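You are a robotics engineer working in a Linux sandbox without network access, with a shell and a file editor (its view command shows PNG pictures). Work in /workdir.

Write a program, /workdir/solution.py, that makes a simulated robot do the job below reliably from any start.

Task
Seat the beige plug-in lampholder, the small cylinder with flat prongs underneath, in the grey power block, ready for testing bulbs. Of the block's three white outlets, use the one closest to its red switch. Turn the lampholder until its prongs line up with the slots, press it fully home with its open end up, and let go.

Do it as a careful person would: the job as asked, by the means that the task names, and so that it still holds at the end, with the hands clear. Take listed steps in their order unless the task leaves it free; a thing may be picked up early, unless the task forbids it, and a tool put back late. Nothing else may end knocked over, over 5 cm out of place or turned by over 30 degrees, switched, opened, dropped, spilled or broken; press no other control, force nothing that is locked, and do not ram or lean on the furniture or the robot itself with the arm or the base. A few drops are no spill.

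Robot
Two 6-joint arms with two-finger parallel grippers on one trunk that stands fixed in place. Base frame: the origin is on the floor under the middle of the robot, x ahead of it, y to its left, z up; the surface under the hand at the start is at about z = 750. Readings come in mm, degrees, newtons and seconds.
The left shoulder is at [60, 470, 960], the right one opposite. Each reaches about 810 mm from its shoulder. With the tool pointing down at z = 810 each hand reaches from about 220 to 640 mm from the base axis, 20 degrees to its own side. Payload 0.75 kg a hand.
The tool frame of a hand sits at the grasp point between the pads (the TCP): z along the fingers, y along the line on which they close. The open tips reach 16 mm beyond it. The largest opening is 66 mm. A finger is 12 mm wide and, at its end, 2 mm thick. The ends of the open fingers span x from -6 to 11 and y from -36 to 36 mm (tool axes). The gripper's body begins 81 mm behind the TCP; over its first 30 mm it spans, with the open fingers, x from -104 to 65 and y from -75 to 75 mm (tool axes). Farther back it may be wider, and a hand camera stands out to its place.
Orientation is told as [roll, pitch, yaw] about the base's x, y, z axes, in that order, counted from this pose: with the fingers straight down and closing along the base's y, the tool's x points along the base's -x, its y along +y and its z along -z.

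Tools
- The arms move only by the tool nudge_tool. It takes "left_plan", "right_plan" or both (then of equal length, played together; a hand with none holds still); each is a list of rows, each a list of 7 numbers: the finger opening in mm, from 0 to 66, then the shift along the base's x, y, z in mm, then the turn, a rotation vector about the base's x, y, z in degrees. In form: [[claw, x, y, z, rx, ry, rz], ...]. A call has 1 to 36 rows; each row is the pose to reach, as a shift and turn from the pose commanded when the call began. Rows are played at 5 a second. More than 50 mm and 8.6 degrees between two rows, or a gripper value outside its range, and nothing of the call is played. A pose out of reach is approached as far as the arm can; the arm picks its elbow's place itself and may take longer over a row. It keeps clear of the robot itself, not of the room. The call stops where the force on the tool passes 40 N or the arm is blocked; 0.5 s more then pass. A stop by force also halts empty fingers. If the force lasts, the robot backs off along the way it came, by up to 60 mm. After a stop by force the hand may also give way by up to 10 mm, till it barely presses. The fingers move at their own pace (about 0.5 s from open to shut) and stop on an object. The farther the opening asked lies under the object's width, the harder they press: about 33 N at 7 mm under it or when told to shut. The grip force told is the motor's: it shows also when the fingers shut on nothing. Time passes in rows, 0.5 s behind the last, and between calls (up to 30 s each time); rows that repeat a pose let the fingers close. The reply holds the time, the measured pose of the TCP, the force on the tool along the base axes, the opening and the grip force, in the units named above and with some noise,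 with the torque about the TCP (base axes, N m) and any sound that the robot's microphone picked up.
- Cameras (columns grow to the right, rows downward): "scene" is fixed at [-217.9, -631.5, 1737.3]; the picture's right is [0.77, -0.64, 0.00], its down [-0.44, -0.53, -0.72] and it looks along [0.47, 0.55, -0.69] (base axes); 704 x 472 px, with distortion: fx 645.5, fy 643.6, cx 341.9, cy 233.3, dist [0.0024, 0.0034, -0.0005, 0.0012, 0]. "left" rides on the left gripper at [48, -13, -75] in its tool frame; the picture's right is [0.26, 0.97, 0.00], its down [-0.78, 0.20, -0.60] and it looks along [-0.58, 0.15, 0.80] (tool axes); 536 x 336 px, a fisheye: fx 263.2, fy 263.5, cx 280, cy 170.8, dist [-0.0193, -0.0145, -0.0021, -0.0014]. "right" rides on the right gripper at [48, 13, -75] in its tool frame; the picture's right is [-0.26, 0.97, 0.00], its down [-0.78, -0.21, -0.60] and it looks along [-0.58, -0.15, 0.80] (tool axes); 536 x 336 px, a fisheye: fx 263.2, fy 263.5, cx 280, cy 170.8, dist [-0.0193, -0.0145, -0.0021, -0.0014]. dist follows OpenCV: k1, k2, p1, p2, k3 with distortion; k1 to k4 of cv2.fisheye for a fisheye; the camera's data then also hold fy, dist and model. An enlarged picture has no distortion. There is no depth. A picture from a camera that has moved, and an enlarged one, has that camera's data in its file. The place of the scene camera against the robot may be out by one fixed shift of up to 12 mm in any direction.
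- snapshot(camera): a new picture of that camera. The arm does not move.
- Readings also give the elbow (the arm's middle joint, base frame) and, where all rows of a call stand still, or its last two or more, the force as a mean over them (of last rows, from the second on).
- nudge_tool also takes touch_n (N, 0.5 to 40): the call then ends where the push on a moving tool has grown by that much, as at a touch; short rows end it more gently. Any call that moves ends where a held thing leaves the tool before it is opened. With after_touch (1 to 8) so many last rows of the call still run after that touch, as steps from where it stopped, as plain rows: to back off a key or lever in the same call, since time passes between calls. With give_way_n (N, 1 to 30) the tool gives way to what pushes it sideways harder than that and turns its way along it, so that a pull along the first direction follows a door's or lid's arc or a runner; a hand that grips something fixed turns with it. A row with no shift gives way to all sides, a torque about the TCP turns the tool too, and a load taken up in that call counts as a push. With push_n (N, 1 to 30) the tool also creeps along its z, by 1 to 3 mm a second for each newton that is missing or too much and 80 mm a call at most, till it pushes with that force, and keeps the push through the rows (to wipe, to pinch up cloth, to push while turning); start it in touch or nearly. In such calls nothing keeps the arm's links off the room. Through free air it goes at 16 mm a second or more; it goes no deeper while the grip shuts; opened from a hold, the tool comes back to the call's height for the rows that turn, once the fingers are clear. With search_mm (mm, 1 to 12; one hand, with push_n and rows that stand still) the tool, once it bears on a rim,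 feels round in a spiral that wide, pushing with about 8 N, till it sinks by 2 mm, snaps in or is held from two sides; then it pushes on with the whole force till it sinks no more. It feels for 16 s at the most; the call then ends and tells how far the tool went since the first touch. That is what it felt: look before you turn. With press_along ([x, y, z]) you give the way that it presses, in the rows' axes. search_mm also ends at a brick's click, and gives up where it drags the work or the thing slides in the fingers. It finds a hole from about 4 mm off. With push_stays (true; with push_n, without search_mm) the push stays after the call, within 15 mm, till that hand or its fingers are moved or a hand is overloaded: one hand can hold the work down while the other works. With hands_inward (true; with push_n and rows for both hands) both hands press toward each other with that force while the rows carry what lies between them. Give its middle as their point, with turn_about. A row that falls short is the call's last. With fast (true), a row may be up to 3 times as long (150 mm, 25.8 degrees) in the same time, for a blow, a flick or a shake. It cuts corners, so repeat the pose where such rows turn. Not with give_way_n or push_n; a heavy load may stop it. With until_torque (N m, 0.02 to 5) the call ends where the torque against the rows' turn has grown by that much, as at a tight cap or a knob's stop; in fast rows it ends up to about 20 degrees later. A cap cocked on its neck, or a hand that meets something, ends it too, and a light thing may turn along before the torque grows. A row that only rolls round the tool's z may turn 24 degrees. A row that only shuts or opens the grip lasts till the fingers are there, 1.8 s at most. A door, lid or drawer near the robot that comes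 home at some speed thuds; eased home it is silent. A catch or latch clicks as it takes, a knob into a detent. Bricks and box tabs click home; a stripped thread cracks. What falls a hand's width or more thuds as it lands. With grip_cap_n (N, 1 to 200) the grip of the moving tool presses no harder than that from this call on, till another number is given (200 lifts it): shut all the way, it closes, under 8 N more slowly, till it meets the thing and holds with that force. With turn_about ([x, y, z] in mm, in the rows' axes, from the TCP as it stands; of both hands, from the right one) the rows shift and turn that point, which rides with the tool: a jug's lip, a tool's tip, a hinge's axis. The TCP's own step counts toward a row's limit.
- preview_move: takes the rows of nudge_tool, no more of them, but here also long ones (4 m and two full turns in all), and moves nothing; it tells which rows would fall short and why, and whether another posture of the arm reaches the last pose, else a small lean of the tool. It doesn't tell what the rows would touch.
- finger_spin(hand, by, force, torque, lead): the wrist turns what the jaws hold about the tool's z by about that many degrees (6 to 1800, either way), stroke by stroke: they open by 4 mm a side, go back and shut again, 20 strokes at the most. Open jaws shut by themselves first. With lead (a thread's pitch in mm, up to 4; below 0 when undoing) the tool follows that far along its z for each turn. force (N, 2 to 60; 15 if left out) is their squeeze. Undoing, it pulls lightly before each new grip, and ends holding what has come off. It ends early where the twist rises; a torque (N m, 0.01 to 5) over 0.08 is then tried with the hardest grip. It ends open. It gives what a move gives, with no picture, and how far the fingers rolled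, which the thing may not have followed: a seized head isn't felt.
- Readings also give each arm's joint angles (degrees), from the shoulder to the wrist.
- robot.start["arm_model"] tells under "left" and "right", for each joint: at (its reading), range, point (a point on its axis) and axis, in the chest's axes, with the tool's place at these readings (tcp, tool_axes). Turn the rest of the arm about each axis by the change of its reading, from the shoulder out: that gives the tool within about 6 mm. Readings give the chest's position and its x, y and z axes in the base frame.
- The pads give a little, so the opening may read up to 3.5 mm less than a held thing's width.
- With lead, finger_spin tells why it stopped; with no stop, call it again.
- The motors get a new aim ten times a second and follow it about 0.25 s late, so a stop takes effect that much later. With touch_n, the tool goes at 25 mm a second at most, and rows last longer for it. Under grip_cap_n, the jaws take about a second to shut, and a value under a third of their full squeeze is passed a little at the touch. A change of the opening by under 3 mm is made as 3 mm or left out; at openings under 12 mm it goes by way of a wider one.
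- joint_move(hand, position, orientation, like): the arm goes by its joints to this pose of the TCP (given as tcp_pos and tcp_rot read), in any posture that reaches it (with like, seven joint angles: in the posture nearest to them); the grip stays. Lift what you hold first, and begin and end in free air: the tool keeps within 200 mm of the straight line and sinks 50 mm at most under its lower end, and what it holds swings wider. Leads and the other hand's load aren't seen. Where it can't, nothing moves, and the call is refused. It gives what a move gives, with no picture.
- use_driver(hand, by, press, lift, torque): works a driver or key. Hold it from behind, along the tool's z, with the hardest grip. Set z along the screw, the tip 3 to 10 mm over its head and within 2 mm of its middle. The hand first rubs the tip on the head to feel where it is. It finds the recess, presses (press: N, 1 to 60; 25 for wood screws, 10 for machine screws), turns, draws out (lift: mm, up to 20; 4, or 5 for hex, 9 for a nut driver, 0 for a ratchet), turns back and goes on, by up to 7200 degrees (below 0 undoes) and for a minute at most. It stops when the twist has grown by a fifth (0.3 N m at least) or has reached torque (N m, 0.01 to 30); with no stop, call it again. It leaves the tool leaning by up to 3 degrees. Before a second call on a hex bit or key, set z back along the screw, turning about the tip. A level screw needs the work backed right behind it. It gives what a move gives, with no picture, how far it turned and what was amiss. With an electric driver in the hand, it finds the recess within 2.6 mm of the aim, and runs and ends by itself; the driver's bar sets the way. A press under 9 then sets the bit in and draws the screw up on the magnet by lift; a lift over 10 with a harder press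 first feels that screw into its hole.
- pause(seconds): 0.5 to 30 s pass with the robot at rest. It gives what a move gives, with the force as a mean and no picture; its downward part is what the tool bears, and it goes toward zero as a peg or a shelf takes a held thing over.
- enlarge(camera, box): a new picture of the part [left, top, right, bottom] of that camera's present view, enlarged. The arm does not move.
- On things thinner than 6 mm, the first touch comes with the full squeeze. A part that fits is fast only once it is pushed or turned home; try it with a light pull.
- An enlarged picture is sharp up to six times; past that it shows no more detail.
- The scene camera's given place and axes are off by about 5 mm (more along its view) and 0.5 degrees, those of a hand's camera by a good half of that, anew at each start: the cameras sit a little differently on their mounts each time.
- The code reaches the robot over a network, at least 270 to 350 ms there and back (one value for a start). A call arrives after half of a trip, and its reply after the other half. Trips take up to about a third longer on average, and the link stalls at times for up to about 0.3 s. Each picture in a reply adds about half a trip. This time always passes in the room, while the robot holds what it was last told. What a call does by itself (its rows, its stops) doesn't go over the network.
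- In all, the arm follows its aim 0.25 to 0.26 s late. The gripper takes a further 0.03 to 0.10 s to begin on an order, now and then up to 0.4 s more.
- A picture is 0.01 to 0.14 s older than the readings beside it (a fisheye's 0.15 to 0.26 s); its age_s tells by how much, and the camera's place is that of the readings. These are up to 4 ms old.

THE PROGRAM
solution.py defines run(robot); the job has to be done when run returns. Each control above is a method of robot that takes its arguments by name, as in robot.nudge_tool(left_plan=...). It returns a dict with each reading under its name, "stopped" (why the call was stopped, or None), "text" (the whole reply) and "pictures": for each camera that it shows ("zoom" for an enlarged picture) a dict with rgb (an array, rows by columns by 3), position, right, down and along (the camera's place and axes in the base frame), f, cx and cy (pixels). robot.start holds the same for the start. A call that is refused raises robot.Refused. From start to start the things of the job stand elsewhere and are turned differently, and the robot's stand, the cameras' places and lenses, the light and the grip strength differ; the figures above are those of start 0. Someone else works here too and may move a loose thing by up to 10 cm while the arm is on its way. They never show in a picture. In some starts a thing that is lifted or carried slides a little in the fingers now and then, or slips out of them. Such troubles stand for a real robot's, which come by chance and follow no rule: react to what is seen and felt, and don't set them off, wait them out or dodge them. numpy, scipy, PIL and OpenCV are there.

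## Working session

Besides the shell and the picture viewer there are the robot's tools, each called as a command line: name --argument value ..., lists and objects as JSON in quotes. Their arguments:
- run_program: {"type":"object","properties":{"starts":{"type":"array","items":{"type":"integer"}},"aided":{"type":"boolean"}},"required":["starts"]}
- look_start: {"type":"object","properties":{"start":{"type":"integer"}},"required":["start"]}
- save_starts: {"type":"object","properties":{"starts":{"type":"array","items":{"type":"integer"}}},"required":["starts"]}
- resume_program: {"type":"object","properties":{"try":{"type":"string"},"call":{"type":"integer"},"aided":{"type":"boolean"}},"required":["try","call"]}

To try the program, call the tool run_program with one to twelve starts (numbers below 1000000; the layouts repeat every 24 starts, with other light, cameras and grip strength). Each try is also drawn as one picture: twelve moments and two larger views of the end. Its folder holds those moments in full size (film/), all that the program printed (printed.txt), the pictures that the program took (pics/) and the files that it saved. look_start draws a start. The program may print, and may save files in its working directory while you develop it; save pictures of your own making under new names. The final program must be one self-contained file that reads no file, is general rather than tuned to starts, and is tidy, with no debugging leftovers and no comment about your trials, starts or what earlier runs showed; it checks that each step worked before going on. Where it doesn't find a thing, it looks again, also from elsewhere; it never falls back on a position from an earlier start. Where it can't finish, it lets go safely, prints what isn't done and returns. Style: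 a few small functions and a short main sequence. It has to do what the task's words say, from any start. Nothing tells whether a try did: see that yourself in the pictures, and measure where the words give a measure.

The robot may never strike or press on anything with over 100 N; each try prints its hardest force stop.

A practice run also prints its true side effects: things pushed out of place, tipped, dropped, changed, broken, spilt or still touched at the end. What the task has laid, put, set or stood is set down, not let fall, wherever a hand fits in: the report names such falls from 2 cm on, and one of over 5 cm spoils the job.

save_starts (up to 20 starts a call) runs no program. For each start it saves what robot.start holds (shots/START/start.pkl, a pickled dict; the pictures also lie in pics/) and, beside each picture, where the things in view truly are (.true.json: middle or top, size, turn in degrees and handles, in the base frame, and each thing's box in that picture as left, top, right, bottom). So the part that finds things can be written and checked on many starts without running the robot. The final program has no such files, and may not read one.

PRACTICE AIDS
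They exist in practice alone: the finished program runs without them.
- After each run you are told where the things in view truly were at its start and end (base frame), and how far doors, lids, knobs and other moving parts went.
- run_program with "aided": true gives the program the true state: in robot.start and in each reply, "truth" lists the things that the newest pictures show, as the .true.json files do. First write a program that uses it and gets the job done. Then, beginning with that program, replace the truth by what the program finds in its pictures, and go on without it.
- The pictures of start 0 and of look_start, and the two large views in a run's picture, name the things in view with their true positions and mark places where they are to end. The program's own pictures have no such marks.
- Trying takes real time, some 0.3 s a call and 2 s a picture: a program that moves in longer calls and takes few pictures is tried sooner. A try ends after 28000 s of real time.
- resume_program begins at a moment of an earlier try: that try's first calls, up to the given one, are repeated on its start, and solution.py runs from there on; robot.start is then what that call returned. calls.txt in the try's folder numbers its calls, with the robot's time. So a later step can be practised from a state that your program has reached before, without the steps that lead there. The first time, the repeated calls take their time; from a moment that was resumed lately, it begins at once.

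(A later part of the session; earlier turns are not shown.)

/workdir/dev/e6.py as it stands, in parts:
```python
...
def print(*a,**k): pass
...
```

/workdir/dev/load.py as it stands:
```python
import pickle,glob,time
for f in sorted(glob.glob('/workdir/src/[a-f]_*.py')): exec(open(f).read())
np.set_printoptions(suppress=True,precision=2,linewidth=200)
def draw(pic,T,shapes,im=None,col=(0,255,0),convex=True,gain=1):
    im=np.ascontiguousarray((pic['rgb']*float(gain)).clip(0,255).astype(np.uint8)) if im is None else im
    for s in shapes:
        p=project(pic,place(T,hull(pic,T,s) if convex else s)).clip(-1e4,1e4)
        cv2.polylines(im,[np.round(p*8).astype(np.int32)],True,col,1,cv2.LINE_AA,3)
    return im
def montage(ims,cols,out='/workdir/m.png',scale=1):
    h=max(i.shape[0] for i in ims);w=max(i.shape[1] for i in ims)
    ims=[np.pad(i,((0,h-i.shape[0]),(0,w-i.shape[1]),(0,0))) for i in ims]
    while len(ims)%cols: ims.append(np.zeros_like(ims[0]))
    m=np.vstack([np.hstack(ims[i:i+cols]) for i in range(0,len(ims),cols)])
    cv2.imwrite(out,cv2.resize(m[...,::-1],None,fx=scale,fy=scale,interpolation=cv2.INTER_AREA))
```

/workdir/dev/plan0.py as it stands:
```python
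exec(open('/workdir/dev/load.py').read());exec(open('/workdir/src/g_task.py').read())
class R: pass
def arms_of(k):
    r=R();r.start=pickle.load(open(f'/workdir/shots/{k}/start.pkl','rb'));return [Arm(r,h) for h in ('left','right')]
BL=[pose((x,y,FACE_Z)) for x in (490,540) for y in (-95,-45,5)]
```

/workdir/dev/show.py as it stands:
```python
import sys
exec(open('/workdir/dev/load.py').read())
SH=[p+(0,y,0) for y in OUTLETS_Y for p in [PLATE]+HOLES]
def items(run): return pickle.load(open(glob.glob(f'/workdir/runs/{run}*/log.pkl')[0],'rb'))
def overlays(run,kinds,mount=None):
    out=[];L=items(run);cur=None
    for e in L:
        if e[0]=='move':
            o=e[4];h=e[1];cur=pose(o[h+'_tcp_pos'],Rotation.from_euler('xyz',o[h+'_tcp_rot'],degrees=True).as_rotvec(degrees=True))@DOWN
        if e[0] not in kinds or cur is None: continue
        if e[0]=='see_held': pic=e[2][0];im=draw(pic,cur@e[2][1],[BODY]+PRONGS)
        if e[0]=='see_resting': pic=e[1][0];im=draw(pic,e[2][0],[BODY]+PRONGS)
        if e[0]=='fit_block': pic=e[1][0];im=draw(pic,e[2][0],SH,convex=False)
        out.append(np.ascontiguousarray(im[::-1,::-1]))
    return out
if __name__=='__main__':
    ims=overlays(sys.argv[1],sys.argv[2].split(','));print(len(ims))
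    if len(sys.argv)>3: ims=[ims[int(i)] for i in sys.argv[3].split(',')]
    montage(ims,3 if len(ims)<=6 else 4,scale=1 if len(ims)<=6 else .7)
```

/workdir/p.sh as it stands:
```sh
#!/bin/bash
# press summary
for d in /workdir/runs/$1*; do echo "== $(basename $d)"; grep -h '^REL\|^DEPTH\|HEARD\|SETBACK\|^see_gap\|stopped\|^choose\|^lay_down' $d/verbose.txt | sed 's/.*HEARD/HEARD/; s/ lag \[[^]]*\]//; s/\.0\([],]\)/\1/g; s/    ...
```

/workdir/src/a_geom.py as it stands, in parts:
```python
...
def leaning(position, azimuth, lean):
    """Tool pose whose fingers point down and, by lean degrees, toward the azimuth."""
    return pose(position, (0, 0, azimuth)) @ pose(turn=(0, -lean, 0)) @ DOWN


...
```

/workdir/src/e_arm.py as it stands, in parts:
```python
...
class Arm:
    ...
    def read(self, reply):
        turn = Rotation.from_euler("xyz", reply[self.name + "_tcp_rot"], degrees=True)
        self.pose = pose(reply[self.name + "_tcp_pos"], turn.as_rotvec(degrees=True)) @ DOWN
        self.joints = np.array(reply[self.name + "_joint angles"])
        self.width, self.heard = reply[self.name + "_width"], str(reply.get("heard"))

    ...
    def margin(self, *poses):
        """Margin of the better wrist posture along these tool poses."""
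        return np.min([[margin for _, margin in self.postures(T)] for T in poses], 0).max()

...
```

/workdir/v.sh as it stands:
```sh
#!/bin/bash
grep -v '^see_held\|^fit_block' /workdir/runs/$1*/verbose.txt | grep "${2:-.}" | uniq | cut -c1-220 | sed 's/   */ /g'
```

run_program --starts '[1,2,4,12]' --aided true

```text
start 1: the program ran to its end; ended at 216 s after 144 calls; force stops 1, the hardest at 40 N; side effects: none; picture: runs/028_start1/film.png
truly, at the start (base frame, mm): plug-in lampholder middle [225.0, -52.0, 778.0], turned 27.0 degrees; right bench outlet middle [490.0, -45.0, 781.0], turned -90.0 degrees; dimmer knob middle [490.0, -213.0, 797.0], turned to 135.0 degrees (shut -135.0, open 135.0); power block switch middle [490.0, -142.0, 794.0], turned to -12.0 degrees (shut -12.0, open 12.0); reset button middle [480.0, -84.0, 792.0], slid to -0.0 (shut 0.0, open 3.0); pliers middle [433.0, -249.0, 758.0], turned 88.0 degrees; test button middle [500.0, -84.0, 792.0], slid to -0.0 (shut 0.0, open 3.0); insulating tape middle [500.0, -322.0, 759.0], turned -90.0 degrees; cross screwdriver middle [595.0, -225.0, 765.0], turned -84.0 degrees; battery cap middle [575.0, 73.0, 759.0], turned 99.0 degrees; voltage pen middle [585.0, 0.0, 759.0], turned 99.0 degrees; outlet tester middle [578.0, 159.0, 763.0], turned -107.0 degrees; chrome cover plate middle [700.0, -80.0, 760.0], turned -90.0 degrees; sponge middle [600.0, -520.0, 816.0]
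truly, at the end (base frame, mm): plug-in lampholder middle [493.0, -46.0, 806.0], turned -90.0 degrees; right bench outlet middle [490.0, -45.0, 781.0], turned -90.0 degrees; reset button middle [480.0, -84.0, 792.0], slid to -0.0 (shut 0.0, open 3.0); test button middle [500.0, -84.0, 792.0], slid to -0.0 (shut 0.0, open 3.0); power block switch middle [490.0, -142.0, 794.0], turned to -12.0 degrees (shut -12.0, open 12.0); voltage pen button middle [588.0, -14.0, 770.0], slid to -0.0 (shut 0.0, open 2.0); voltage pen middle [585.0, 0.0, 759.0], turned 99.0 degrees; dimmer knob middle [490.0, -213.0, 797.0], turned to 135.0 degrees (shut -135.0, open 135.0); battery cap middle [575.0, 73.0, 759.0], turned 99.0 degrees; outlet tester middle [578.0, 159.0, 763.0], turned -107.0 degrees; pliers middle [433.0, -249.0, 758.0], turned 88.0 degrees; cross screwdriver middle [595.0, -225.0, 765.0], turned -84.0 degrees; chrome cover plate middle [700.0, -80.0, 760.0], turned -90.0 degrees; insulating tape middle [500.0, -322.0, 759.0], turned -90.0 degrees; fourth lampholder middle [529.0, 453.0, 767.0], turned to 0.0 degrees (shut -2.0, open 2.0); extension cord middle [442.0, 538.0, 754.0]
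truly, parts that move: dimmer knob turns from -135 (shut) to 135 (open) degrees: 135 at the start, 135 to 135 on the way, 135 at the end; power block switch turns from -12 (shut) to 12 (open) degrees: -12 at the start, -12 to -12 on the way, -12 at the end; reset button slides from 0 (shut) to 3 (open) mm: -0 at the start, -0 to -0 on the way, -0 at the end; test button slides from 0 (shut) to 3 (open) mm: -0 at the start, -0 to -0 on the way, -0 at the end; fourth lampholder turns from -2 (shut) to 2 (open) degrees: 0 at the start, 0 to 0 on the way, 0 at the end; voltage pen button slides from 0 (shut) to 2 (open) mm: -0 at the start, -0 to -0 on the way, -0 at the end
Setback: no arm can reach the lampholder
Not done: the lampholder does not go fully home

start 2: the program ran to its end; ended at 168 s after 104 calls; force stops 0; side effects: none; picture: runs/028_start2/film.png
truly, at the start (base frame, mm): plug-in lampholder middle [229.0, 37.0, 778.0], turned 173.0 degrees; right bench outlet middle [540.0, -95.0, 781.0], turned -90.0 degrees; reset button middle [530.0, -134.0, 792.0], slid to -0.0 (shut 0.0, open 3.0); test button middle [550.0, -134.0, 792.0], slid to -0.0 (shut 0.0, open 3.0); battery cap middle [625.0, 23.0, 759.0], turned 99.0 degrees; outlet tester middle [628.0, 109.0, 763.0], turned -107.0 degrees; power block switch middle [540.0, -192.0, 794.0], turned to -12.0 degrees (shut -12.0, open 12.0); dimmer knob middle [540.0, -263.0, 797.0], turned to 135.0 degrees (shut -135.0, open 135.0); voltage pen middle [635.0, -50.0, 759.0], turned 99.0 degrees; pliers middle [483.0, -299.0, 758.0], turned 88.0 degrees; insulating tape middle [550.0, -372.0, 759.0], turned -90.0 degrees
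truly, at the end (base frame, mm): plug-in lampholder middle [539.0, -95.0, 803.0], turned 90.0 degrees; right bench outlet middle [540.0, -95.0, 781.0], turned -90.0 degrees; reset button middle [530.0, -134.0, 792.0], slid to -0.0 (shut 0.0, open 3.0); test button middle [550.0, -134.0, 792.0], slid to -0.0 (shut 0.0, open 3.0); power block switch middle [540.0, -192.0, 794.0], turned to -12.0 degrees (shut -12.0, open 12.0); dimmer knob middle [540.0, -263.0, 797.0], turned to 135.0 degrees (shut -135.0, open 135.0); voltage pen button middle [638.0, -64.0, 770.0], slid to -0.0 (shut 0.0, open 2.0); voltage pen middle [635.0, -50.0, 759.0], turned 99.0 degrees; cross screwdriver middle [645.0, -275.0, 765.0], turned -84.0 degrees; pliers middle [483.0, -299.0, 758.0], turned 88.0 degrees; battery cap middle [625.0, 23.0, 759.0], turned 99.0 degrees; chrome cover plate middle [750.0, -130.0, 760.0], turned -90.0 degrees; insulating tape middle [550.0, -372.0, 759.0], turned -90.0 degrees; outlet tester middle [628.0, 109.0, 763.0], turned -107.0 degrees; extension cord middle [492.0, 488.0, 754.0]; fourth lampholder middle [579.0, 403.0, 767.0], turned to 0.0 degrees (shut -2.0, open 2.0)
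truly, parts that move: reset button slides from 0 (shut) to 3 (open) mm: -0 at the start, -0 to -0 on the way, -0 at the end; test button slides from 0 (shut) to 3 (open) mm: -0 at the start, -0 to -0 on the way, -0 at the end; power block switch turns from -12 (shut) to 12 (open) degrees: -12 at the start, -12 to -12 on the way, -12 at the end; dimmer knob turns from -135 (shut) to 135 (open) degrees: 135 at the start, 135 to 135 on the way, 135 at the end; fourth lampholder turns from -2 (shut) to 2 (open) degrees: 0 at the start, 0 to 0 on the way, 0 at the end; voltage pen button slides from 0 (shut) to 2 (open) mm: -0 at the start, -0 to -0 on the way, -0 at the end
The lampholder is plugged in.

start 4: the program ran to its end; ended at 123 s after 84 calls; force stops 0; side effects: none; picture: runs/028_start4/film.png
truly, at the start (base frame, mm): plug-in lampholder middle [348.0, 67.0, 778.0], turned 150.0 degrees; right bench outlet middle [490.0, -45.0, 781.0], turned -90.0 degrees; reset button middle [480.0, -84.0, 792.0], slid to -0.0 (shut 0.0, open 3.0); power block switch middle [490.0, -142.0, 794.0], turned to -12.0 degrees (shut -12.0, open 12.0); test button middle [500.0, -84.0, 792.0], slid to -0.0 (shut 0.0, open 3.0); dimmer knob middle [490.0, -213.0, 797.0], turned to 135.0 degrees (shut -135.0, open 135.0); pliers middle [433.0, -249.0, 758.0], turned 88.0 degrees; battery cap middle [575.0, 73.0, 759.0], turned 99.0 degrees; outlet tester middle [578.0, 159.0, 763.0], turned -107.0 degrees; voltage pen middle [585.0, 0.0, 759.0], turned 99.0 degrees; insulating tape middle [500.0, -322.0, 759.0], turned -90.0 degrees; cross screwdriver middle [595.0, -225.0, 765.0], turned -84.0 degrees; fourth lampholder middle [529.0, 453.0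, 767.0], turned to 0.0 degrees (shut -2.0, open 2.0)
truly, at the end (base frame, mm): plug-in lampholder middle [490.0, -44.0, 803.0], turned -90.0 degrees; right bench outlet middle [490.0, -45.0, 781.0], turned -90.0 degrees; reset button middle [480.0, -84.0, 792.0], slid to -0.0 (shut 0.0, open 3.0); test button middle [500.0, -84.0, 792.0], slid to -0.0 (shut 0.0, open 3.0); voltage pen button middle [588.0, -14.0, 770.0], slid to -0.0 (shut 0.0, open 2.0); voltage pen middle [585.0, 0.0, 759.0], turned 99.0 degrees; battery cap middle [575.0, 73.0, 759.0], turned 99.0 degrees; power block switch middle [490.0, -142.0, 794.0], turned to -12.0 degrees (shut -12.0, open 12.0); outlet tester middle [578.0, 159.0, 763.0], turned -107.0 degrees; dimmer knob middle [490.0, -213.0, 797.0], turned to 135.0 degrees (shut -135.0, open 135.0); pliers middle [433.0, -249.0, 758.0], turned 88.0 degrees; chrome cover plate middle [700.0, -80.0, 760.0], turned -90.0 degrees; cross screwdriver middle [595.0, -225.0, 765.0], turned -84.0 degrees; insulating tape middle [500.0, -322.0, 759.0], turned -90.0 degrees; sponge middle [600.0, -520.0, 816.0]; parts dish middle [840.0, 45.0, 771.0], turned -90.0 degrees
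truly, parts that move: reset button slides from 0 (shut) to 3 (open) mm: -0 at the start, -0 to -0 on the way, -0 at the end; power block switch turns from -12 (shut) to 12 (open) degrees: -12 at the start, -12 to -12 on the way, -12 at the end; test button slides from 0 (shut) to 3 (open) mm: -0 at the start, -0 to -0 on the way, -0 at the end; dimmer knob turns from -135 (shut) to 135 (open) degrees: 135 at the start, 135 to 135 on the way, 135 at the end; fourth lampholder turns from -2 (shut) to 2 (open) degrees: 0 at the start, 0 to 0 on the way, 0 at the end; voltage pen button slides from 0 (shut) to 2 (open) mm: -0 at the start, -0 to -0 on the way, -0 at the end
The lampholder is plugged in.

start 12: the program ran to its end; ended at 100 s after 65 calls; force stops 0; side effects: none; picture: runs/028_start12/film.png
truly, at the start (base frame, mm): plug-in lampholder middle [452.0, 8.0, 778.0], turned 111.0 degrees; right bench outlet middle [540.0, 5.0, 781.0], turned -90.0 degrees; power block switch middle [540.0, -92.0, 794.0], turned to -12.0 degrees (shut -12.0, open 12.0); dimmer knob middle [540.0, -163.0, 797.0], turned to 135.0 degrees (shut -135.0, open 135.0); reset button middle [530.0, -34.0, 792.0], slid to -0.0 (shut 0.0, open 3.0); pliers middle [483.0, -199.0, 758.0], turned 88.0 degrees; test button middle [550.0, -34.0, 792.0], slid to -0.0 (shut 0.0, open 3.0); insulating tape middle [550.0, -272.0, 759.0], turned -90.0 degrees; cross screwdriver middle [645.0, -175.0, 765.0], turned -84.0 degrees; voltage pen middle [635.0, 50.0, 759.0], turned 99.0 degrees
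truly, at the end (base frame, mm): plug-in lampholder middle [539.0, 5.0, 803.0], turned 88.0 degrees; right bench outlet middle [540.0, 5.0, 781.0], turned -90.0 degrees; reset button middle [530.0, -34.0, 792.0], slid to -0.0 (shut 0.0, open 3.0); test button middle [550.0, -34.0, 792.0], slid to -0.0 (shut 0.0, open 3.0); power block switch middle [540.0, -92.0, 794.0], turned to -12.0 degrees (shut -12.0, open 12.0); voltage pen button middle [638.0, 36.0, 770.0], slid to -0.0 (shut 0.0, open 2.0); voltage pen middle [635.0, 50.0, 759.0], turned 99.0 degrees; dimmer knob middle [540.0, -163.0, 797.0], turned to 135.0 degrees (shut -135.0, open 135.0); outlet tester middle [628.0, 209.0, 763.0], turned -107.0 degrees; pliers middle [483.0, -199.0, 758.0], turned 88.0 degrees; cross screwdriver middle [645.0, -175.0, 765.0], turned -84.0 degrees; chrome cover plate middle [750.0, -30.0, 760.0], turned -90.0 degrees; insulating tape middle [550.0, -272.0, 759.0], turned -90.0 degrees; sponge middle [650.0, -470.0, 816.0]; parts dish middle [890.0, 95.0, 771.0], turned -90.0 degrees
truly, parts that move: power block switch turns from -12 (shut) to 12 (open) degrees: -12 at the start, -12 to -12 on the way, -12 at the end; dimmer knob turns from -135 (shut) to 135 (open) degrees: 135 at the start, 135 to 135 on the way, 135 at the end; reset button slides from 0 (shut) to 3 (open) mm: -0 at the start, -0 to -0 on the way, -0 at the end; test button slides from 0 (shut) to 3 (open) mm: -0 at the start, -0 to -0 on the way, -0 at the end; fourth lampholder turns from -2 (shut) to 2 (open) degrees: 0 at the start, 0 to 0 on the way, 0 at the end; voltage pen button slides from 0 (shut) to 2 (open) mm: -0 at the start, -0 to -0 on the way, -0 at the end
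The lampholder is plugged in.
```

```bash
cd /workdir && ./p.sh 028_start1/ 42; ./p.sh 028_start2 28; ./p.sh 028_start4 14;  ./p.sh 028_start12 14
```

```text
== calls.txt
== film
== film.png
== log.pkl
== pics
== printed.txt
== solution.py
== verbose.txt
== 028_start2
REL tips [ 0.4 -14.9 8.4] rot [2.8 0.7 2.3] ([541, -111, 827], 92, 2)
REL tips [-0.6 -7.8 11.8] rot [ 1.8 3.7 -4.1] ([541, -103, 830], 90, 6)
REL tips [-2.2 -6.1 3. ] rot [-2. 8.3 3.7] ([542, -100, 822], 95, 9)
DEPTH [ 0.3 3.9 -1.1] rot [ 0.6 5.9 -0.1] ([542, -93, 818], 91, 10)
REL tips [-5.2 -9.2 10. ] rot [-0.9 6.6 0.3] ([538, -104, 828], 91, 9)
REL tips [-3.9 -5.1 2.1] rot [ 1. 4. -4.9] ([538, -100, 819], 91, 8)
DEPTH [ 2.5 3.5 -0.2] rot [0.8 5.5 0. ] ([545, -92, 818], 96, 12)
REL tips [ -4.8 -10. 8.7] rot [-2.3 8.4 4.7] ([539, -104, 827], 96, 10)
REL tips [-2. -3.1 3.1] rot [0.8 5.2 0.6] ([540, -99, 821], 91, 7)
DEPTH [-0.3 2.1 -4.8] rot [0.1 6. 0. ] ([543, -94, 813], 90, 8)
DEPTH [ 0.2 2.3 -9.8] rot [0.5 0.5 0.1] ([540, -94, 809], 90, 3)
DEPTH [ 0.1 2. -10.5] rot [ 0.2 -0.6 0.2] ([540, -94, 808], 90, 3)
DEPTH [ -0.2 2.1 -10.9] rot [ 0. -0.6 0.2] ([539, -94, 808], 90, 3)
DEPTH [ -0.3 1.9 -12. ] rot [-0.2 -0.9 0.7] ([539, -94, 807], 90, 3)
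DEPTH [ 0.1 1.4 -12.1] rot [-0.3 -1.1 0.9] ([539, -94, 807], 90, 3)
DEPTH [ -0.3 0.9 -13. ] rot [-0.4 -1.2 0.9] ([539, -94, 807], 90, 2)
DEPTH [ -0.2 0.1 -13.5] rot [-0.6 -1.1 0.9] ([539, -95, 807], 90, 1)
DEPTH [ -0.2 -0.1 -13.5] rot [-0.7 -1.2 0.8] ([539, -95, 807], 90, 1)
see_gap [[546.1 -90.6 797.9] z[ 4. -4. 100.] yaw87] 4.42
DEPTH [ -0.4 -0.1 -12.8] rot [-0. 0.2 -0.1] ([539, -95, 807], 90, 1)
DEPTH [ -0.6 0.8 -11.8] rot [-0.1 -0.5 0.3] ([539, -94, 807], 90, 2)
DEPTH [ -0.4 1.2 -12.3] rot [-0.2 -0.8 0.6] ([539, -94, 807], 90, 2)
DEPTH [ -0.1 1.5 -12.5] rot [-0.3 -0.9 0.7] ([539, -94, 806], 90, 2)
DEPTH [ -0.2 1.3 -13.3] rot [-0.4 -1.3 0.9] ([539, -94, 806], 90, 2)
DEPTH [ -0.8 -0.2 -15.1] rot [-0.8 -1.1 0.9] ([539, -95, 805], 90, 1)
DEPTH [ -0.7 -0.2 -15.6] rot [-0.8 -1.1 0.9] ([539, -95, 804], 90, 1)
HEARD snap
see_gap [[546.2 -90.8 797.8] z[ 4. -4. 100.] yaw87] 0.23
== 028_start4
choose_grasp left [[335.7 123.9 771.5] z[ 28. 21. -94.] yaw-66] True take 15.15 seat 11.27
choose_grasp left [[369.8 152.9 771.5] z[ 55. 24. -80.] yaw-63] True take 10.67 seat 11.16
REL tips [-6.7 20.7 10.9] rot [-0.4 1.1 0.2] ([484, -25, 829], -92, 1)
REL tips [-3.5 9.8 9.3] rot [-0.5 6.4 0.2] ([489, -36, 827], -92, 6)
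REL tips [-2.6 6.5 2.9] rot [ 0.4 6.1 -0.9] ([490, -39, 821], -92, 6)
DEPTH [ 0.1 -0.8 -5.6] rot [-0.3 6.4 0.5] ([493, -46, 813], -91, 7)
DEPTH [ -0.2 -0.7 -10. ] rot [-0.2 0.4 0.3] ([490, -46, 809], -91, 2)
DEPTH [ -0.2 -0.3 -10.5] rot [-0.4 -0. 0.2] ([490, -45, 808], -91, 1)
DEPTH [ -1. 1.2 -13.4] rot [ 0.1 -0.1 0.2] ([490, -45, 807], -90, 1)
DEPTH [ -0.8 0.8 -13.6] rot [ 0.1 -0.1 0.2] ([490, -45, 807], -90, 0)
DEPTH [ -0.5 0.9 -14.1] rot [ 0.2 -0.3 0.1] ([490, -45, 807], -90, 0)
HEARD snap
DEPTH [ -0.7 2.2 -17.6] rot [ 0.6 -0.4 0. ] ([490, -44, 803], -90, 2)
see_gap [[475.6 -47. 783.4] z[ -4. -5. 100.] yaw88] 0.37
== 028_start12
choose_grasp left [[449.8 15.1 794.5] z[ 80. -4. -60.] yaw87] True take 15.36 seat 12.16
REL tips [-18.4 10.2 11.7] rot [-0. 0.1 1.5] ([522, 15, 830], 92, 0)
REL tips [-1.1 7.8 9.6] rot [-0.1 5.6 -0.5] ([542, 13, 827], 90, 6)
REL tips [-4. 4. 2.4] rot [0.2 7.4 3.1] ([540, 9, 820], 92, 7)
DEPTH [-0.6 -0.3 -4.4] rot [ 0.3 5.9 -0. ] ([542, 5, 814], 88, 6)
DEPTH [-0.5 -0.1 -8.5] rot [ 0.1 0.1 -0.1] ([540, 5, 810], 88, 1)
DEPTH [ -0.5 -0.1 -10.4] rot [-0.1 -0.3 -0.3] ([540, 5, 808], 88, 1)
DEPTH [ -0.2 -0.6 -10.6] rot [-0.5 -0.1 0.1] ([540, 5, 808], 88, 1)
DEPTH [ -0.3 -0.4 -11.6] rot [ 0.3 -0.5 -0.7] ([540, 5, 807], 87, 1)
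DEPTH [ -1.3 0.1 -12.6] rot [-0.8 0.5 0.5] ([540, 6, 806], 88, 1)
DEPTH [ -1.1 0.8 -14.4] rot [ 0.1 0. -0.4] ([539, 5, 805], 87, 1)
HEARD snap
DEPTH [ -2.1 0.9 -16. ] rot [-0.2 0.4 0. ] ([539, 6, 803], 88, 2)
see_gap [[538.5 11.8 789.7] z[ 1. 0. 100.] yaw91] 0.75grep: /workdir/runs/028_start1/calls.txt/verbose.txt: Not a directory
grep: /workdir/runs/028_start1/film/verbose.txt: No such file or directory
grep: /workdir/runs/028_start1/film.png/verbose.txt: Not a directory
grep: /workdir/runs/028_start1/log.pkl/verbose.txt: Not a directory
grep: /workdir/runs/028_start1/pics/verbose.txt: No such file or directory
grep: /workdir/runs/028_start1/printed.txt/verbose.txt: Not a directory
grep: /workdir/runs/028_start1/solution.py/verbose.txt: Not a directory
grep: /workdir/runs/028_start1/verbose.txt/verbose.txt: Not a directory
```

```bash
cd /workdir && sed -i 's|runs/\$1\*; do|runs/$1; do|' p.sh && sed -i 's|runs/\$1\*/verbose|runs/$1/verbose|' v.sh && ./p.sh 028_start1 44; ./v.sh 028_start2 | tail -62 | grep nudge | cut -c1-150 | head -24; python3 dev/show.py 028_start2 fit_block 1,2,4,5,8,9,12,18
```

```text
== 028_start1
choose_grasp right [[242.4 -68.4 794.5] z[-69. 40. -60.] yaw-120] False take 21.46 seat 2.84
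choose_grasp SETBACK no arm can reach the lampholder
take SETBACK no arm can reach the lampholder
choose_grasp left [[ 230.9 -102.2 776.1] z[-28. -43. -86.] yaw57] True take 0.78 seat -64.00
stopped in row 2 (left hand): the force on the tool changed by as much as was asked; the commanded pose now lies on the row's line, as far along as th
lay_down None
choose_grasp right [[402.8 -20.6 771.5] z[ 60. -7. -80.] yaw-95] True take 11.19 seat 10.88
REL tips [-16.1 5.8 18.8] rot [-0.1 -0.9 0.4] ([474, -40, 837], -88, 1)
REL tips [-2.6 -7.4 11.5] rot [0.5 6. 0. ] ([491, -53, 829], -89, 6)
REL tips [-2.9 -5.1 3.2] rot [0.2 6.1 1.6] ([490, -50, 821], -89, 6)
DEPTH [ 2.3 -0.3 -5.1] rot [-0. 5.5 0. ] ([495, -45, 814], -90, 10)
DEPTH [ 2.3 0. -6.9] rot [ 0.1 -0.3 0.1] ([492, -45, 812], -91, 4)
DEPTH [ 1.7 0.1 -10.4] rot [ 0.8 0.2 -0.2] ([492, -46, 808], -91, 5)
DEPTH [ 4.3 -0.7 -12.1] rot [ 1. 0.1 -0.4] ([493, -46, 807], -91, 9)
DEPTH [ 4.4 -0.7 -12.2] rot [ 1. 0.1 -0.3] ([494, -46, 807], -91, 9)
DEPTH [ 4.2 -0.3 -12.5] rot [ 0.9 0.2 -0.1] ([494, -46, 807], -90, 10)
DEPTH [ 4.4 0.8 -16.8] rot [ 2.1 0.4 -0.2] ([494, -46, 807], -90, 9)
DEPTH [ 4. 0.6 -17.2] rot [1.9 0.6 0.1] ([494, -46, 807], -90, 9)
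DEPTH [ 3.9 0.3 -17.3] rot [1.9 0.9 0. ] ([494, -46, 807], -90, 9)
see_gap [[498.2 -46.6 796.5] z[ -4. -1. 100.] yaw89] 6.02
DEPTH [ 0.7 0.5 -10.3] rot [-0.4 0.2 0.1] ([493, -46, 807], -90, 9)
DEPTH [ 2.1 0.7 -12.6] rot [1. 0.1 0. ] ([494, -46, 807], -90, 9)
DEPTH [ 2.3 0.6 -12.8] rot [1. 0.4 0.1] ([494, -46, 807], -90, 9)
DEPTH [ 2.2 0.6 -12.9] rot [1. 0.4 0.1] ([494, -46, 807], -90, 9)
DEPTH [ 1.9 1.1 -14.3] rot [ 1.6 0.8 -0.3] ([494, -46, 807], -90, 9)
DEPTH [ 1.7 1.2 -14.9] rot [ 1.7 0.8 -0.2] ([493, -46, 807], -90, 9)
DEPTH [ 1.7 1.6 -16.5] rot [ 1.6 1.3 -0.1] ([493, -46, 807], -90, 9)
see_gap [[498.2 -47. 796.2] z[ -4. -1. 100.] yaw89] 5.34
DEPTH [ 0.3 0. -11.1] rot [-0. -0. -0.1] ([493, -45, 806], -90, 9)
DEPTH [ 1.3 -0.8 -10.9] rot [ 0.1 -0.1 0. ] ([493, -45, 806], -90, 9)
DEPTH [ 1.3 -1. -13. ] rot [ 0.7 0.5 -0.2] ([493, -45, 806], -90, 9)
DEPTH [ 0.7 -0.6 -14. ] rot [ 1. 0.8 -0.3] ([493, -45, 806], -90, 9)
DEPTH [ 1.6 -0.3 -15.1] rot [ 1.6 1.2 -0.6] ([493, -45, 806], -90, 9)
DEPTH [ 1.7 -0.4 -18.2] rot [ 2.2 1.3 -0.7] ([493, -45, 806], -90, 9)
stopped in row 5 (right hand): the force on the tool passed its limit at 40 N (the readings are from after the stop); the commanded pose is now the me
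DEPTH [ 1.7 -0.2 -18.5] rot [ 2. 1.4 -0.8] ([493, -45, 806], -90, 9)
see_gap [[498.8 -47. 795.9] z[ -4. -0. 100.] yaw89] 3.57
finish SETBACK the lampholder does not go fully home
 50 nudge r 85.8 step [ 0. 1.1 4.7 -14.8 -1.3 2.5 5.5] -> [551.2, -89.2, 839.5] [14.4, -44.6, 63.5] F [20.6, 9.8, 7.7] w 33.1 
 52 nudge r 88.2 step [ 0. 10.3 7.1 55.8 2.7 -3.6 -0.1] -> [550.5, -89.9, 852.2] [14.3, -44.5, 63.6] F [-1.3, -0.4, -8.1] w 33.1 
 53 nudge r 89.7 step [ 0. -6.1 -15.3 -10.5 -1.3 1.2 -0. ] -> [545.2, -101.4, 848.8] [14.7, -43.5, 63.7] F [14.2, 8.0, -8.4] w 33.1 
 55 nudge r 92.8 step [ 0. -0.4 5.6 -4.8 2.1 -2.2 -4.9] -> [546.1, -97.8, 843.6] [12.9, -46.1, 60.1] F [20.1, 9.7, -6.8] w 33.1 
 57 nudge r 101.1 step [ 0. -5.7 1.4 -41.2 -2.8 3.7 0.1] -> [548.7, -92.1, 835.2] [13.4, -45.1, 59.3] F [11.6, 7.0, 5.2] w 33.1 
 59 nudge r 103.8 step [ 0. -2.7 0.4 -0.6 0.1 -6.2 -0.4] -> [545.0, -92.5, 830.9] [6.5, -47.8, 64.2] F [18.0, 8.8, 3.9] w 33.1 
 61 nudge r 106.4 step [ 0. -8.7 -1.9 -24.9 -1.4 1.3 0.8] -> [544.0, -92.6, 829.7] [4.9, -48.0, 65.4] F [6.6, 2.3, 16.6] w 33.1 
 63 nudge r 109.0 step [ 0. -1.3 -0.4 -8.1 -0.4 0.4 0.5] -> [543.7, -92.5, 829.2] [4.8, -47.9, 65.5] F [0.3, -3.4, 21.0] w 33.1 
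 65 nudge r 111.7 step [ 0. -4.5 -0.9 -8.2 -0.7 0.6 0.5] -> [543.5, -92.4, 828.2] [4.2, -47.8, 66.4] F [-6.9, -6.0, 22.9] w 33.1 
 67 nudge r 114.4 step [ 0. -3.3 -0.6 -6. -0.5 0.6 0.2] -> [543.5, -92.4, 828.0] [3.9, -47.8, 66.8] F [7.5, 1.4, 25.9] w 33.1 
 69 nudge r 117.0 step [ 0. -6.3 -1.7 -8.8 -0.8 0.9 0.3] -> [543.3, -93.0, 826.9] [3.8, -47.8, 66.9] F [14.6, 4.6, 26.7] w 33.1 
 71 nudge r 119.6 step [ 0. -0.8 0.5 -3.4 -0.3 0.1 0.3] -> [543.4, -93.7, 826.4] [3.8, -47.6, 66.9] F [-0.2, -3.6, 29.6] w 33.1 
 73 nudge r 122.3 step [ 0. -0. 0. 0.1 0. 0. 0. ] -> [543.5, -93.7, 826.3] [3.7, -47.5, 66.9] F [3.1, -2.2, 29.4] w 33.1 
 75 nudge r 125.0 step [ 0. -3.5 -0.8 -6. -0.5 0.5 0.3] -> [543.4, -93.6, 826.0] [3.7, -47.6, 66.9] F [2.0, -1.8, 31.4] w 33.1 
 77 nudge r 127.9 step [ 0. 33.1 6.5 66.9 4.9 -6.2 -2.5] -> [543.3, -93.5, 826.3] [4.0, -47.6, 66.7] F [-8.5, -3.6, 3.8] w 33.1 
 78 nudge r 129.8 step [49. 0. 0. 0. 0. 0. 0.] -> [543.5, -93.4, 826.2] [3.7, -47.6, 67.1] F [-6.7, -3.0, 4.1] w 49.2 
 79 nudge r 131.8 step [ 49. -7.2 -25.4 56.5 0.8 -1.6 0.2] -> [536.0, -117.8, 864.7] [3.7, -47.8, 67.2] F [15.6, 9.4, -7.4] w 49.2 
 81 nudge r 134.4 step [ 49. 9.1 28.5 -50.2 0.2 2.2 -1.1] -> [544.0, -92.6, 831.3] [5.5, -48.0, 64.7] F [-15.8, -9.9, 6.6] w 49.2 
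 82 nudge r 135.7 step [49. -0.4 -0.2 -1.1 -0.2 0.1 0.1] -> [544.7, -92.2, 830.9] [5.4, -48.0, 64.8] F [-11.9, -7.5, 3.6] w 49.2 
 83 nudge r 136.9 step [49. -5.1 -2.7 -7. -0.5 1. 0. ] -> [543.7, -93.0, 828.8] [5.5, -47.7, 64.7] F [4.7, 1.1, 4.9] w 49.2 
 84 nudge r 138.8 step [0. 0. 0. 0. 0. 0. 0.] -> [543.6, -93.2, 828.1] [5.7, -47.6, 64.5] F [-2.2, -1.4, 5.2] w 33.1 
 85 nudge r 140.9 step [ 0. -14.4 -2.5 -36.2 -2.8 2.1 1.5] -> [543.8, -93.0, 827.7] [4.8, -47.8, 65.5] F [5.5, -1.7, 23.2] w 33.1 
 87 nudge r 143.6 step [ 0. -0.7 -1. -6.4 -0.4 0.2 0.4] -> [543.8, -92.9, 827.5] [4.3, -47.8, 66.2] F [1.3, -3.2, 24.9] w 33.1 
 89 nudge r 146.2 step [ 0. -3.4 -1.2 -5.8 -0.5 0.6 0.2] -> [544.0, -92.7, 827.3] [4.1, -47.8, 66.4] F [-3.0, -2.6, 27.7] w 33.1 
30
```

View /workdir/m.png

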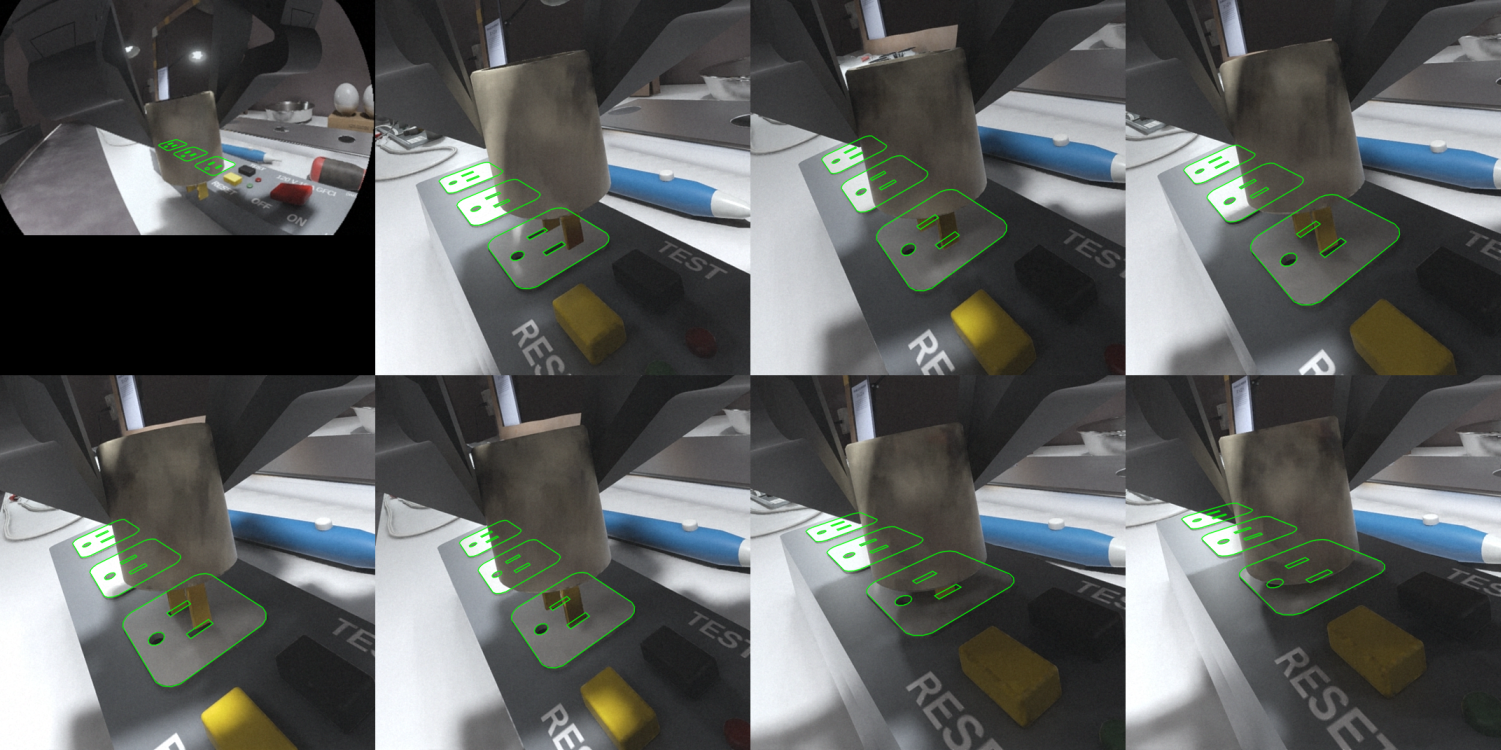

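```bash
cd /workdir && cat dev/r_common.py | head -30; python3 - <<'E'
exec(open('/workdir/dev/plan0.py').read())
A=arms_of(7);print(A[1].links)
for block in BL:
  print(block[:2,3],end=': ')
  for arm in A:
    for lean in (0,10,20,30,40):
      m=[(round(arm.margin(leaning(block[:3,3]+(0,0,56),az*-arm.side,lean),leaning(block[:3,3]+(0,0,110),az*-arm.side,lean))),az) for az in (45,60,75,90)]
      print(arm.name[0],lean,[a for a,b in m],end=' ')
  print()
E
./v.sh 028_start1 | grep -n 'slide_in\|insert' -B3 | cut -c1-120;  ./v.sh 028_start2 | grep -n 'slide_in\|insert' -B3| cut -c1-120; grep -c . runs/028_start[12]/calls.txt
```

```text
class S: pass
def setup(robot):
    arms,st=restore(robot);s=S();s.arms=arms;s.arm=arms[st['index']];s.held=st['held'];s.block=st['block'];s.turn=st['turn'];return s
def look(s,tag=''):
    s.held,s.block=see_both(s.arm,s.held,s.block);return rel(s,tag)
def rel(s,tag=''):
    r=inv(s.block@s.turn)@s.arm.pose@s.held@TIPS
    say('REL',tag,'tips',r[:3,3],'rot',difference(pose(),r)[3:],'lag',np.delete(s.arm.angles(s.arm.command)-s.arm.angles(s.arm.pose),2))
    return r
def tool_at(s,x,y,z,turn=(0,0,0)): return s.block@s.turn@pose((x,y,z),turn)@inv(TIPS)@inv(s.held)
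(np.float64(305.8295930743132), np.float64(300.03589785224034), np.float64(199.71171723261506))
[490. -95.]: l 0 [-63, -63, -63, -63] l 10 [-46, -46, -47, -49] l 20 [-29, -29, -31, -36] l 30 [-12, -12, -16, -23] l 40 [4, 4, -1, -11] r 0 [5, 5, 5, 5] r 10 [22, 21, 19, 16] r 20 [28, 28, 26, 23] r 30 [20, 25, 29, 25] r 40 [4, 14, 27, 26] 
[490. -45.]: l 0 [-44, -44, -44, -44] l 10 [-27, -27, -28, -31] l 20 [-9, -10, -13, -18] l 30 [8, 7, 2, -5] l 40 [17, 17, 14, 6] r 0 [-11, -11, -11, -11] r 10 [6, 5, 3, 1] r 20 [21, 21, 18, 12] r 30 [25, 26, 23, 20] r 40 [8, 14, 26, 21] 
[490.   5.]: l 0 [-26, -26, -26, -26] l 10 [-8, -9, -10, -13] l 20 [9, 8, 5, -1] l 30 [21, 20, 18, 11] l 40 [13, 17, 21, 16] r 0 [-29, -29, -29, -29] r 10 [-12, -12, -14, -16] r 20 [6, 5, 2, -4] r 30 [19, 19, 16, 8] r 40 [14, 17, 20, 15] 
[540. -95.]: l 0 [-78, -78, -78, -78] l 10 [-61, -61, -63, -65] l 20 [-44, -44, -47, -52] l 30 [-27, -28, -32, -40] l 40 [-11, -12, -18, -29] r 0 [-14, -14, -14, -14] r 10 [4, 2, 0, -3] r 20 [20, 18, 14, 7] r 30 [26, 24, 21, 16] r 40 [10, 20, 23, 18] 
[540. -45.]: l 0 [-60, -60, -60, -60] l 10 [-43, -43, -45, -48] l 20 [-25, -26, -30, -35] l 30 [-9, -10, -15, -24] l 40 [7, 5, -2, -13] r 0 [-29, -29, -29, -29] r 10 [-12, -13, -15, -18] r 20 [5, 4, -1, -7] r 30 [19, 18, 13, 4] r 40 [14, 21, 18, 12] 
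[540.   5.]: l 0 [-43, -43, -43, -43] l 10 [-25, -26, -28, -31] l 20 [-8, -9, -13, -19] l 30 [9, 7, 1, -8] l 40 [18, 16, 13, 2] r 0 [-46, -46, -46, -46] r 10 [-29, -29, -31, -34] r 20 [-11, -13, -16, -22] r 30 [6, 4, -2, -11] r 40 [16, 15, 11, -1] 
81-REL tips [-2.9 -5.1 3.2] rot [0.2 6.1 1.6] lag [ 0.1 -0.6 -0.7 -0.2 0. -0.2] ([490.0, -50.0, 821.0], -89.0, 6)
82- 78 nudge r 122.1 step [ 0. 0.5 1.6 -16.8 -0.6 0.5 -1.8] -> [499.9, -42.2, 834.6] [-2.6, -50.3, -13.4] F [7.8, 11.4, 
83-DEPTH [ 2.3 -0.3 -5.1] rot [-0. 5.5 0. ] ([495.0, -45.0, 814.0], -90.0, 10)
84:slide_in [[497.9 -47.5 794.9] z[ -4. -0. 100.] yaw89]
--
87-DEPTH [ 2.3 0. -6.9] rot [ 0.1 -0.3 0.1] ([492.0, -45.0, 812.0], -91.0, 4)
88- 82 nudge r 127.4 step [ 0. -2.6 -0.3 -18.7 0.8 2. -0.9] -> [495.3, -41.5, 829.7] [1.0, -55.2, -16.5] F [-9.6, -18.0,
89-DEPTH [ 1.7 0.1 -10.4] rot [ 0.8 0.2 -0.2] ([492.0, -46.0, 808.0], -91.0, 5)
90:insert [[497.8 -46.6 795.5] z[ -4. -0. 100.] yaw89]
57-REL tips [-2. -3.1 3.1] rot [0.8 5.2 0.6] lag [ 0.1 -2.9 0. 0.4 -0.1 -0. ] ([540.0, -99.0, 821.0], 91.0, 7)
58- 57 nudge r 101.1 step [ 0. -5.7 1.4 -41.2 -2.8 3.7 0.1] -> [548.7, -92.1, 835.2] [13.4, -45.1, 59.3] F [11.6, 7.0, 5
59-DEPTH [-0.3 2.1 -4.8] rot [0.1 6. 0. ] ([543.0, -94.0, 813.0], 90.0, 8)
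60:slide_in [[546.6 -91.4 796.8] z[ 4. -3. 100.] yaw87]
--
63-DEPTH [ 0.2 2.3 -9.8] rot [0.5 0.5 0.1] ([540.0, -94.0, 809.0], 90.0, 3)
64- 61 nudge r 106.4 step [ 0. -8.7 -1.9 -24.9 -1.4 1.3 0.8] -> [544.0, -92.6, 829.7] [4.9, -48.0, 65.4] F [6.6, 2.3, 16
65-DEPTH [ 0.1 2. -10.5] rot [ 0.2 -0.6 0.2] ([540.0, -94.0, 808.0], 90.0, 3)
66:insert [[546.7 -92.1 797. ] z[ 4. -3. 100.] yaw87]
runs/028_start1/calls.txt:143
runs/028_start2/calls.txt:104
```

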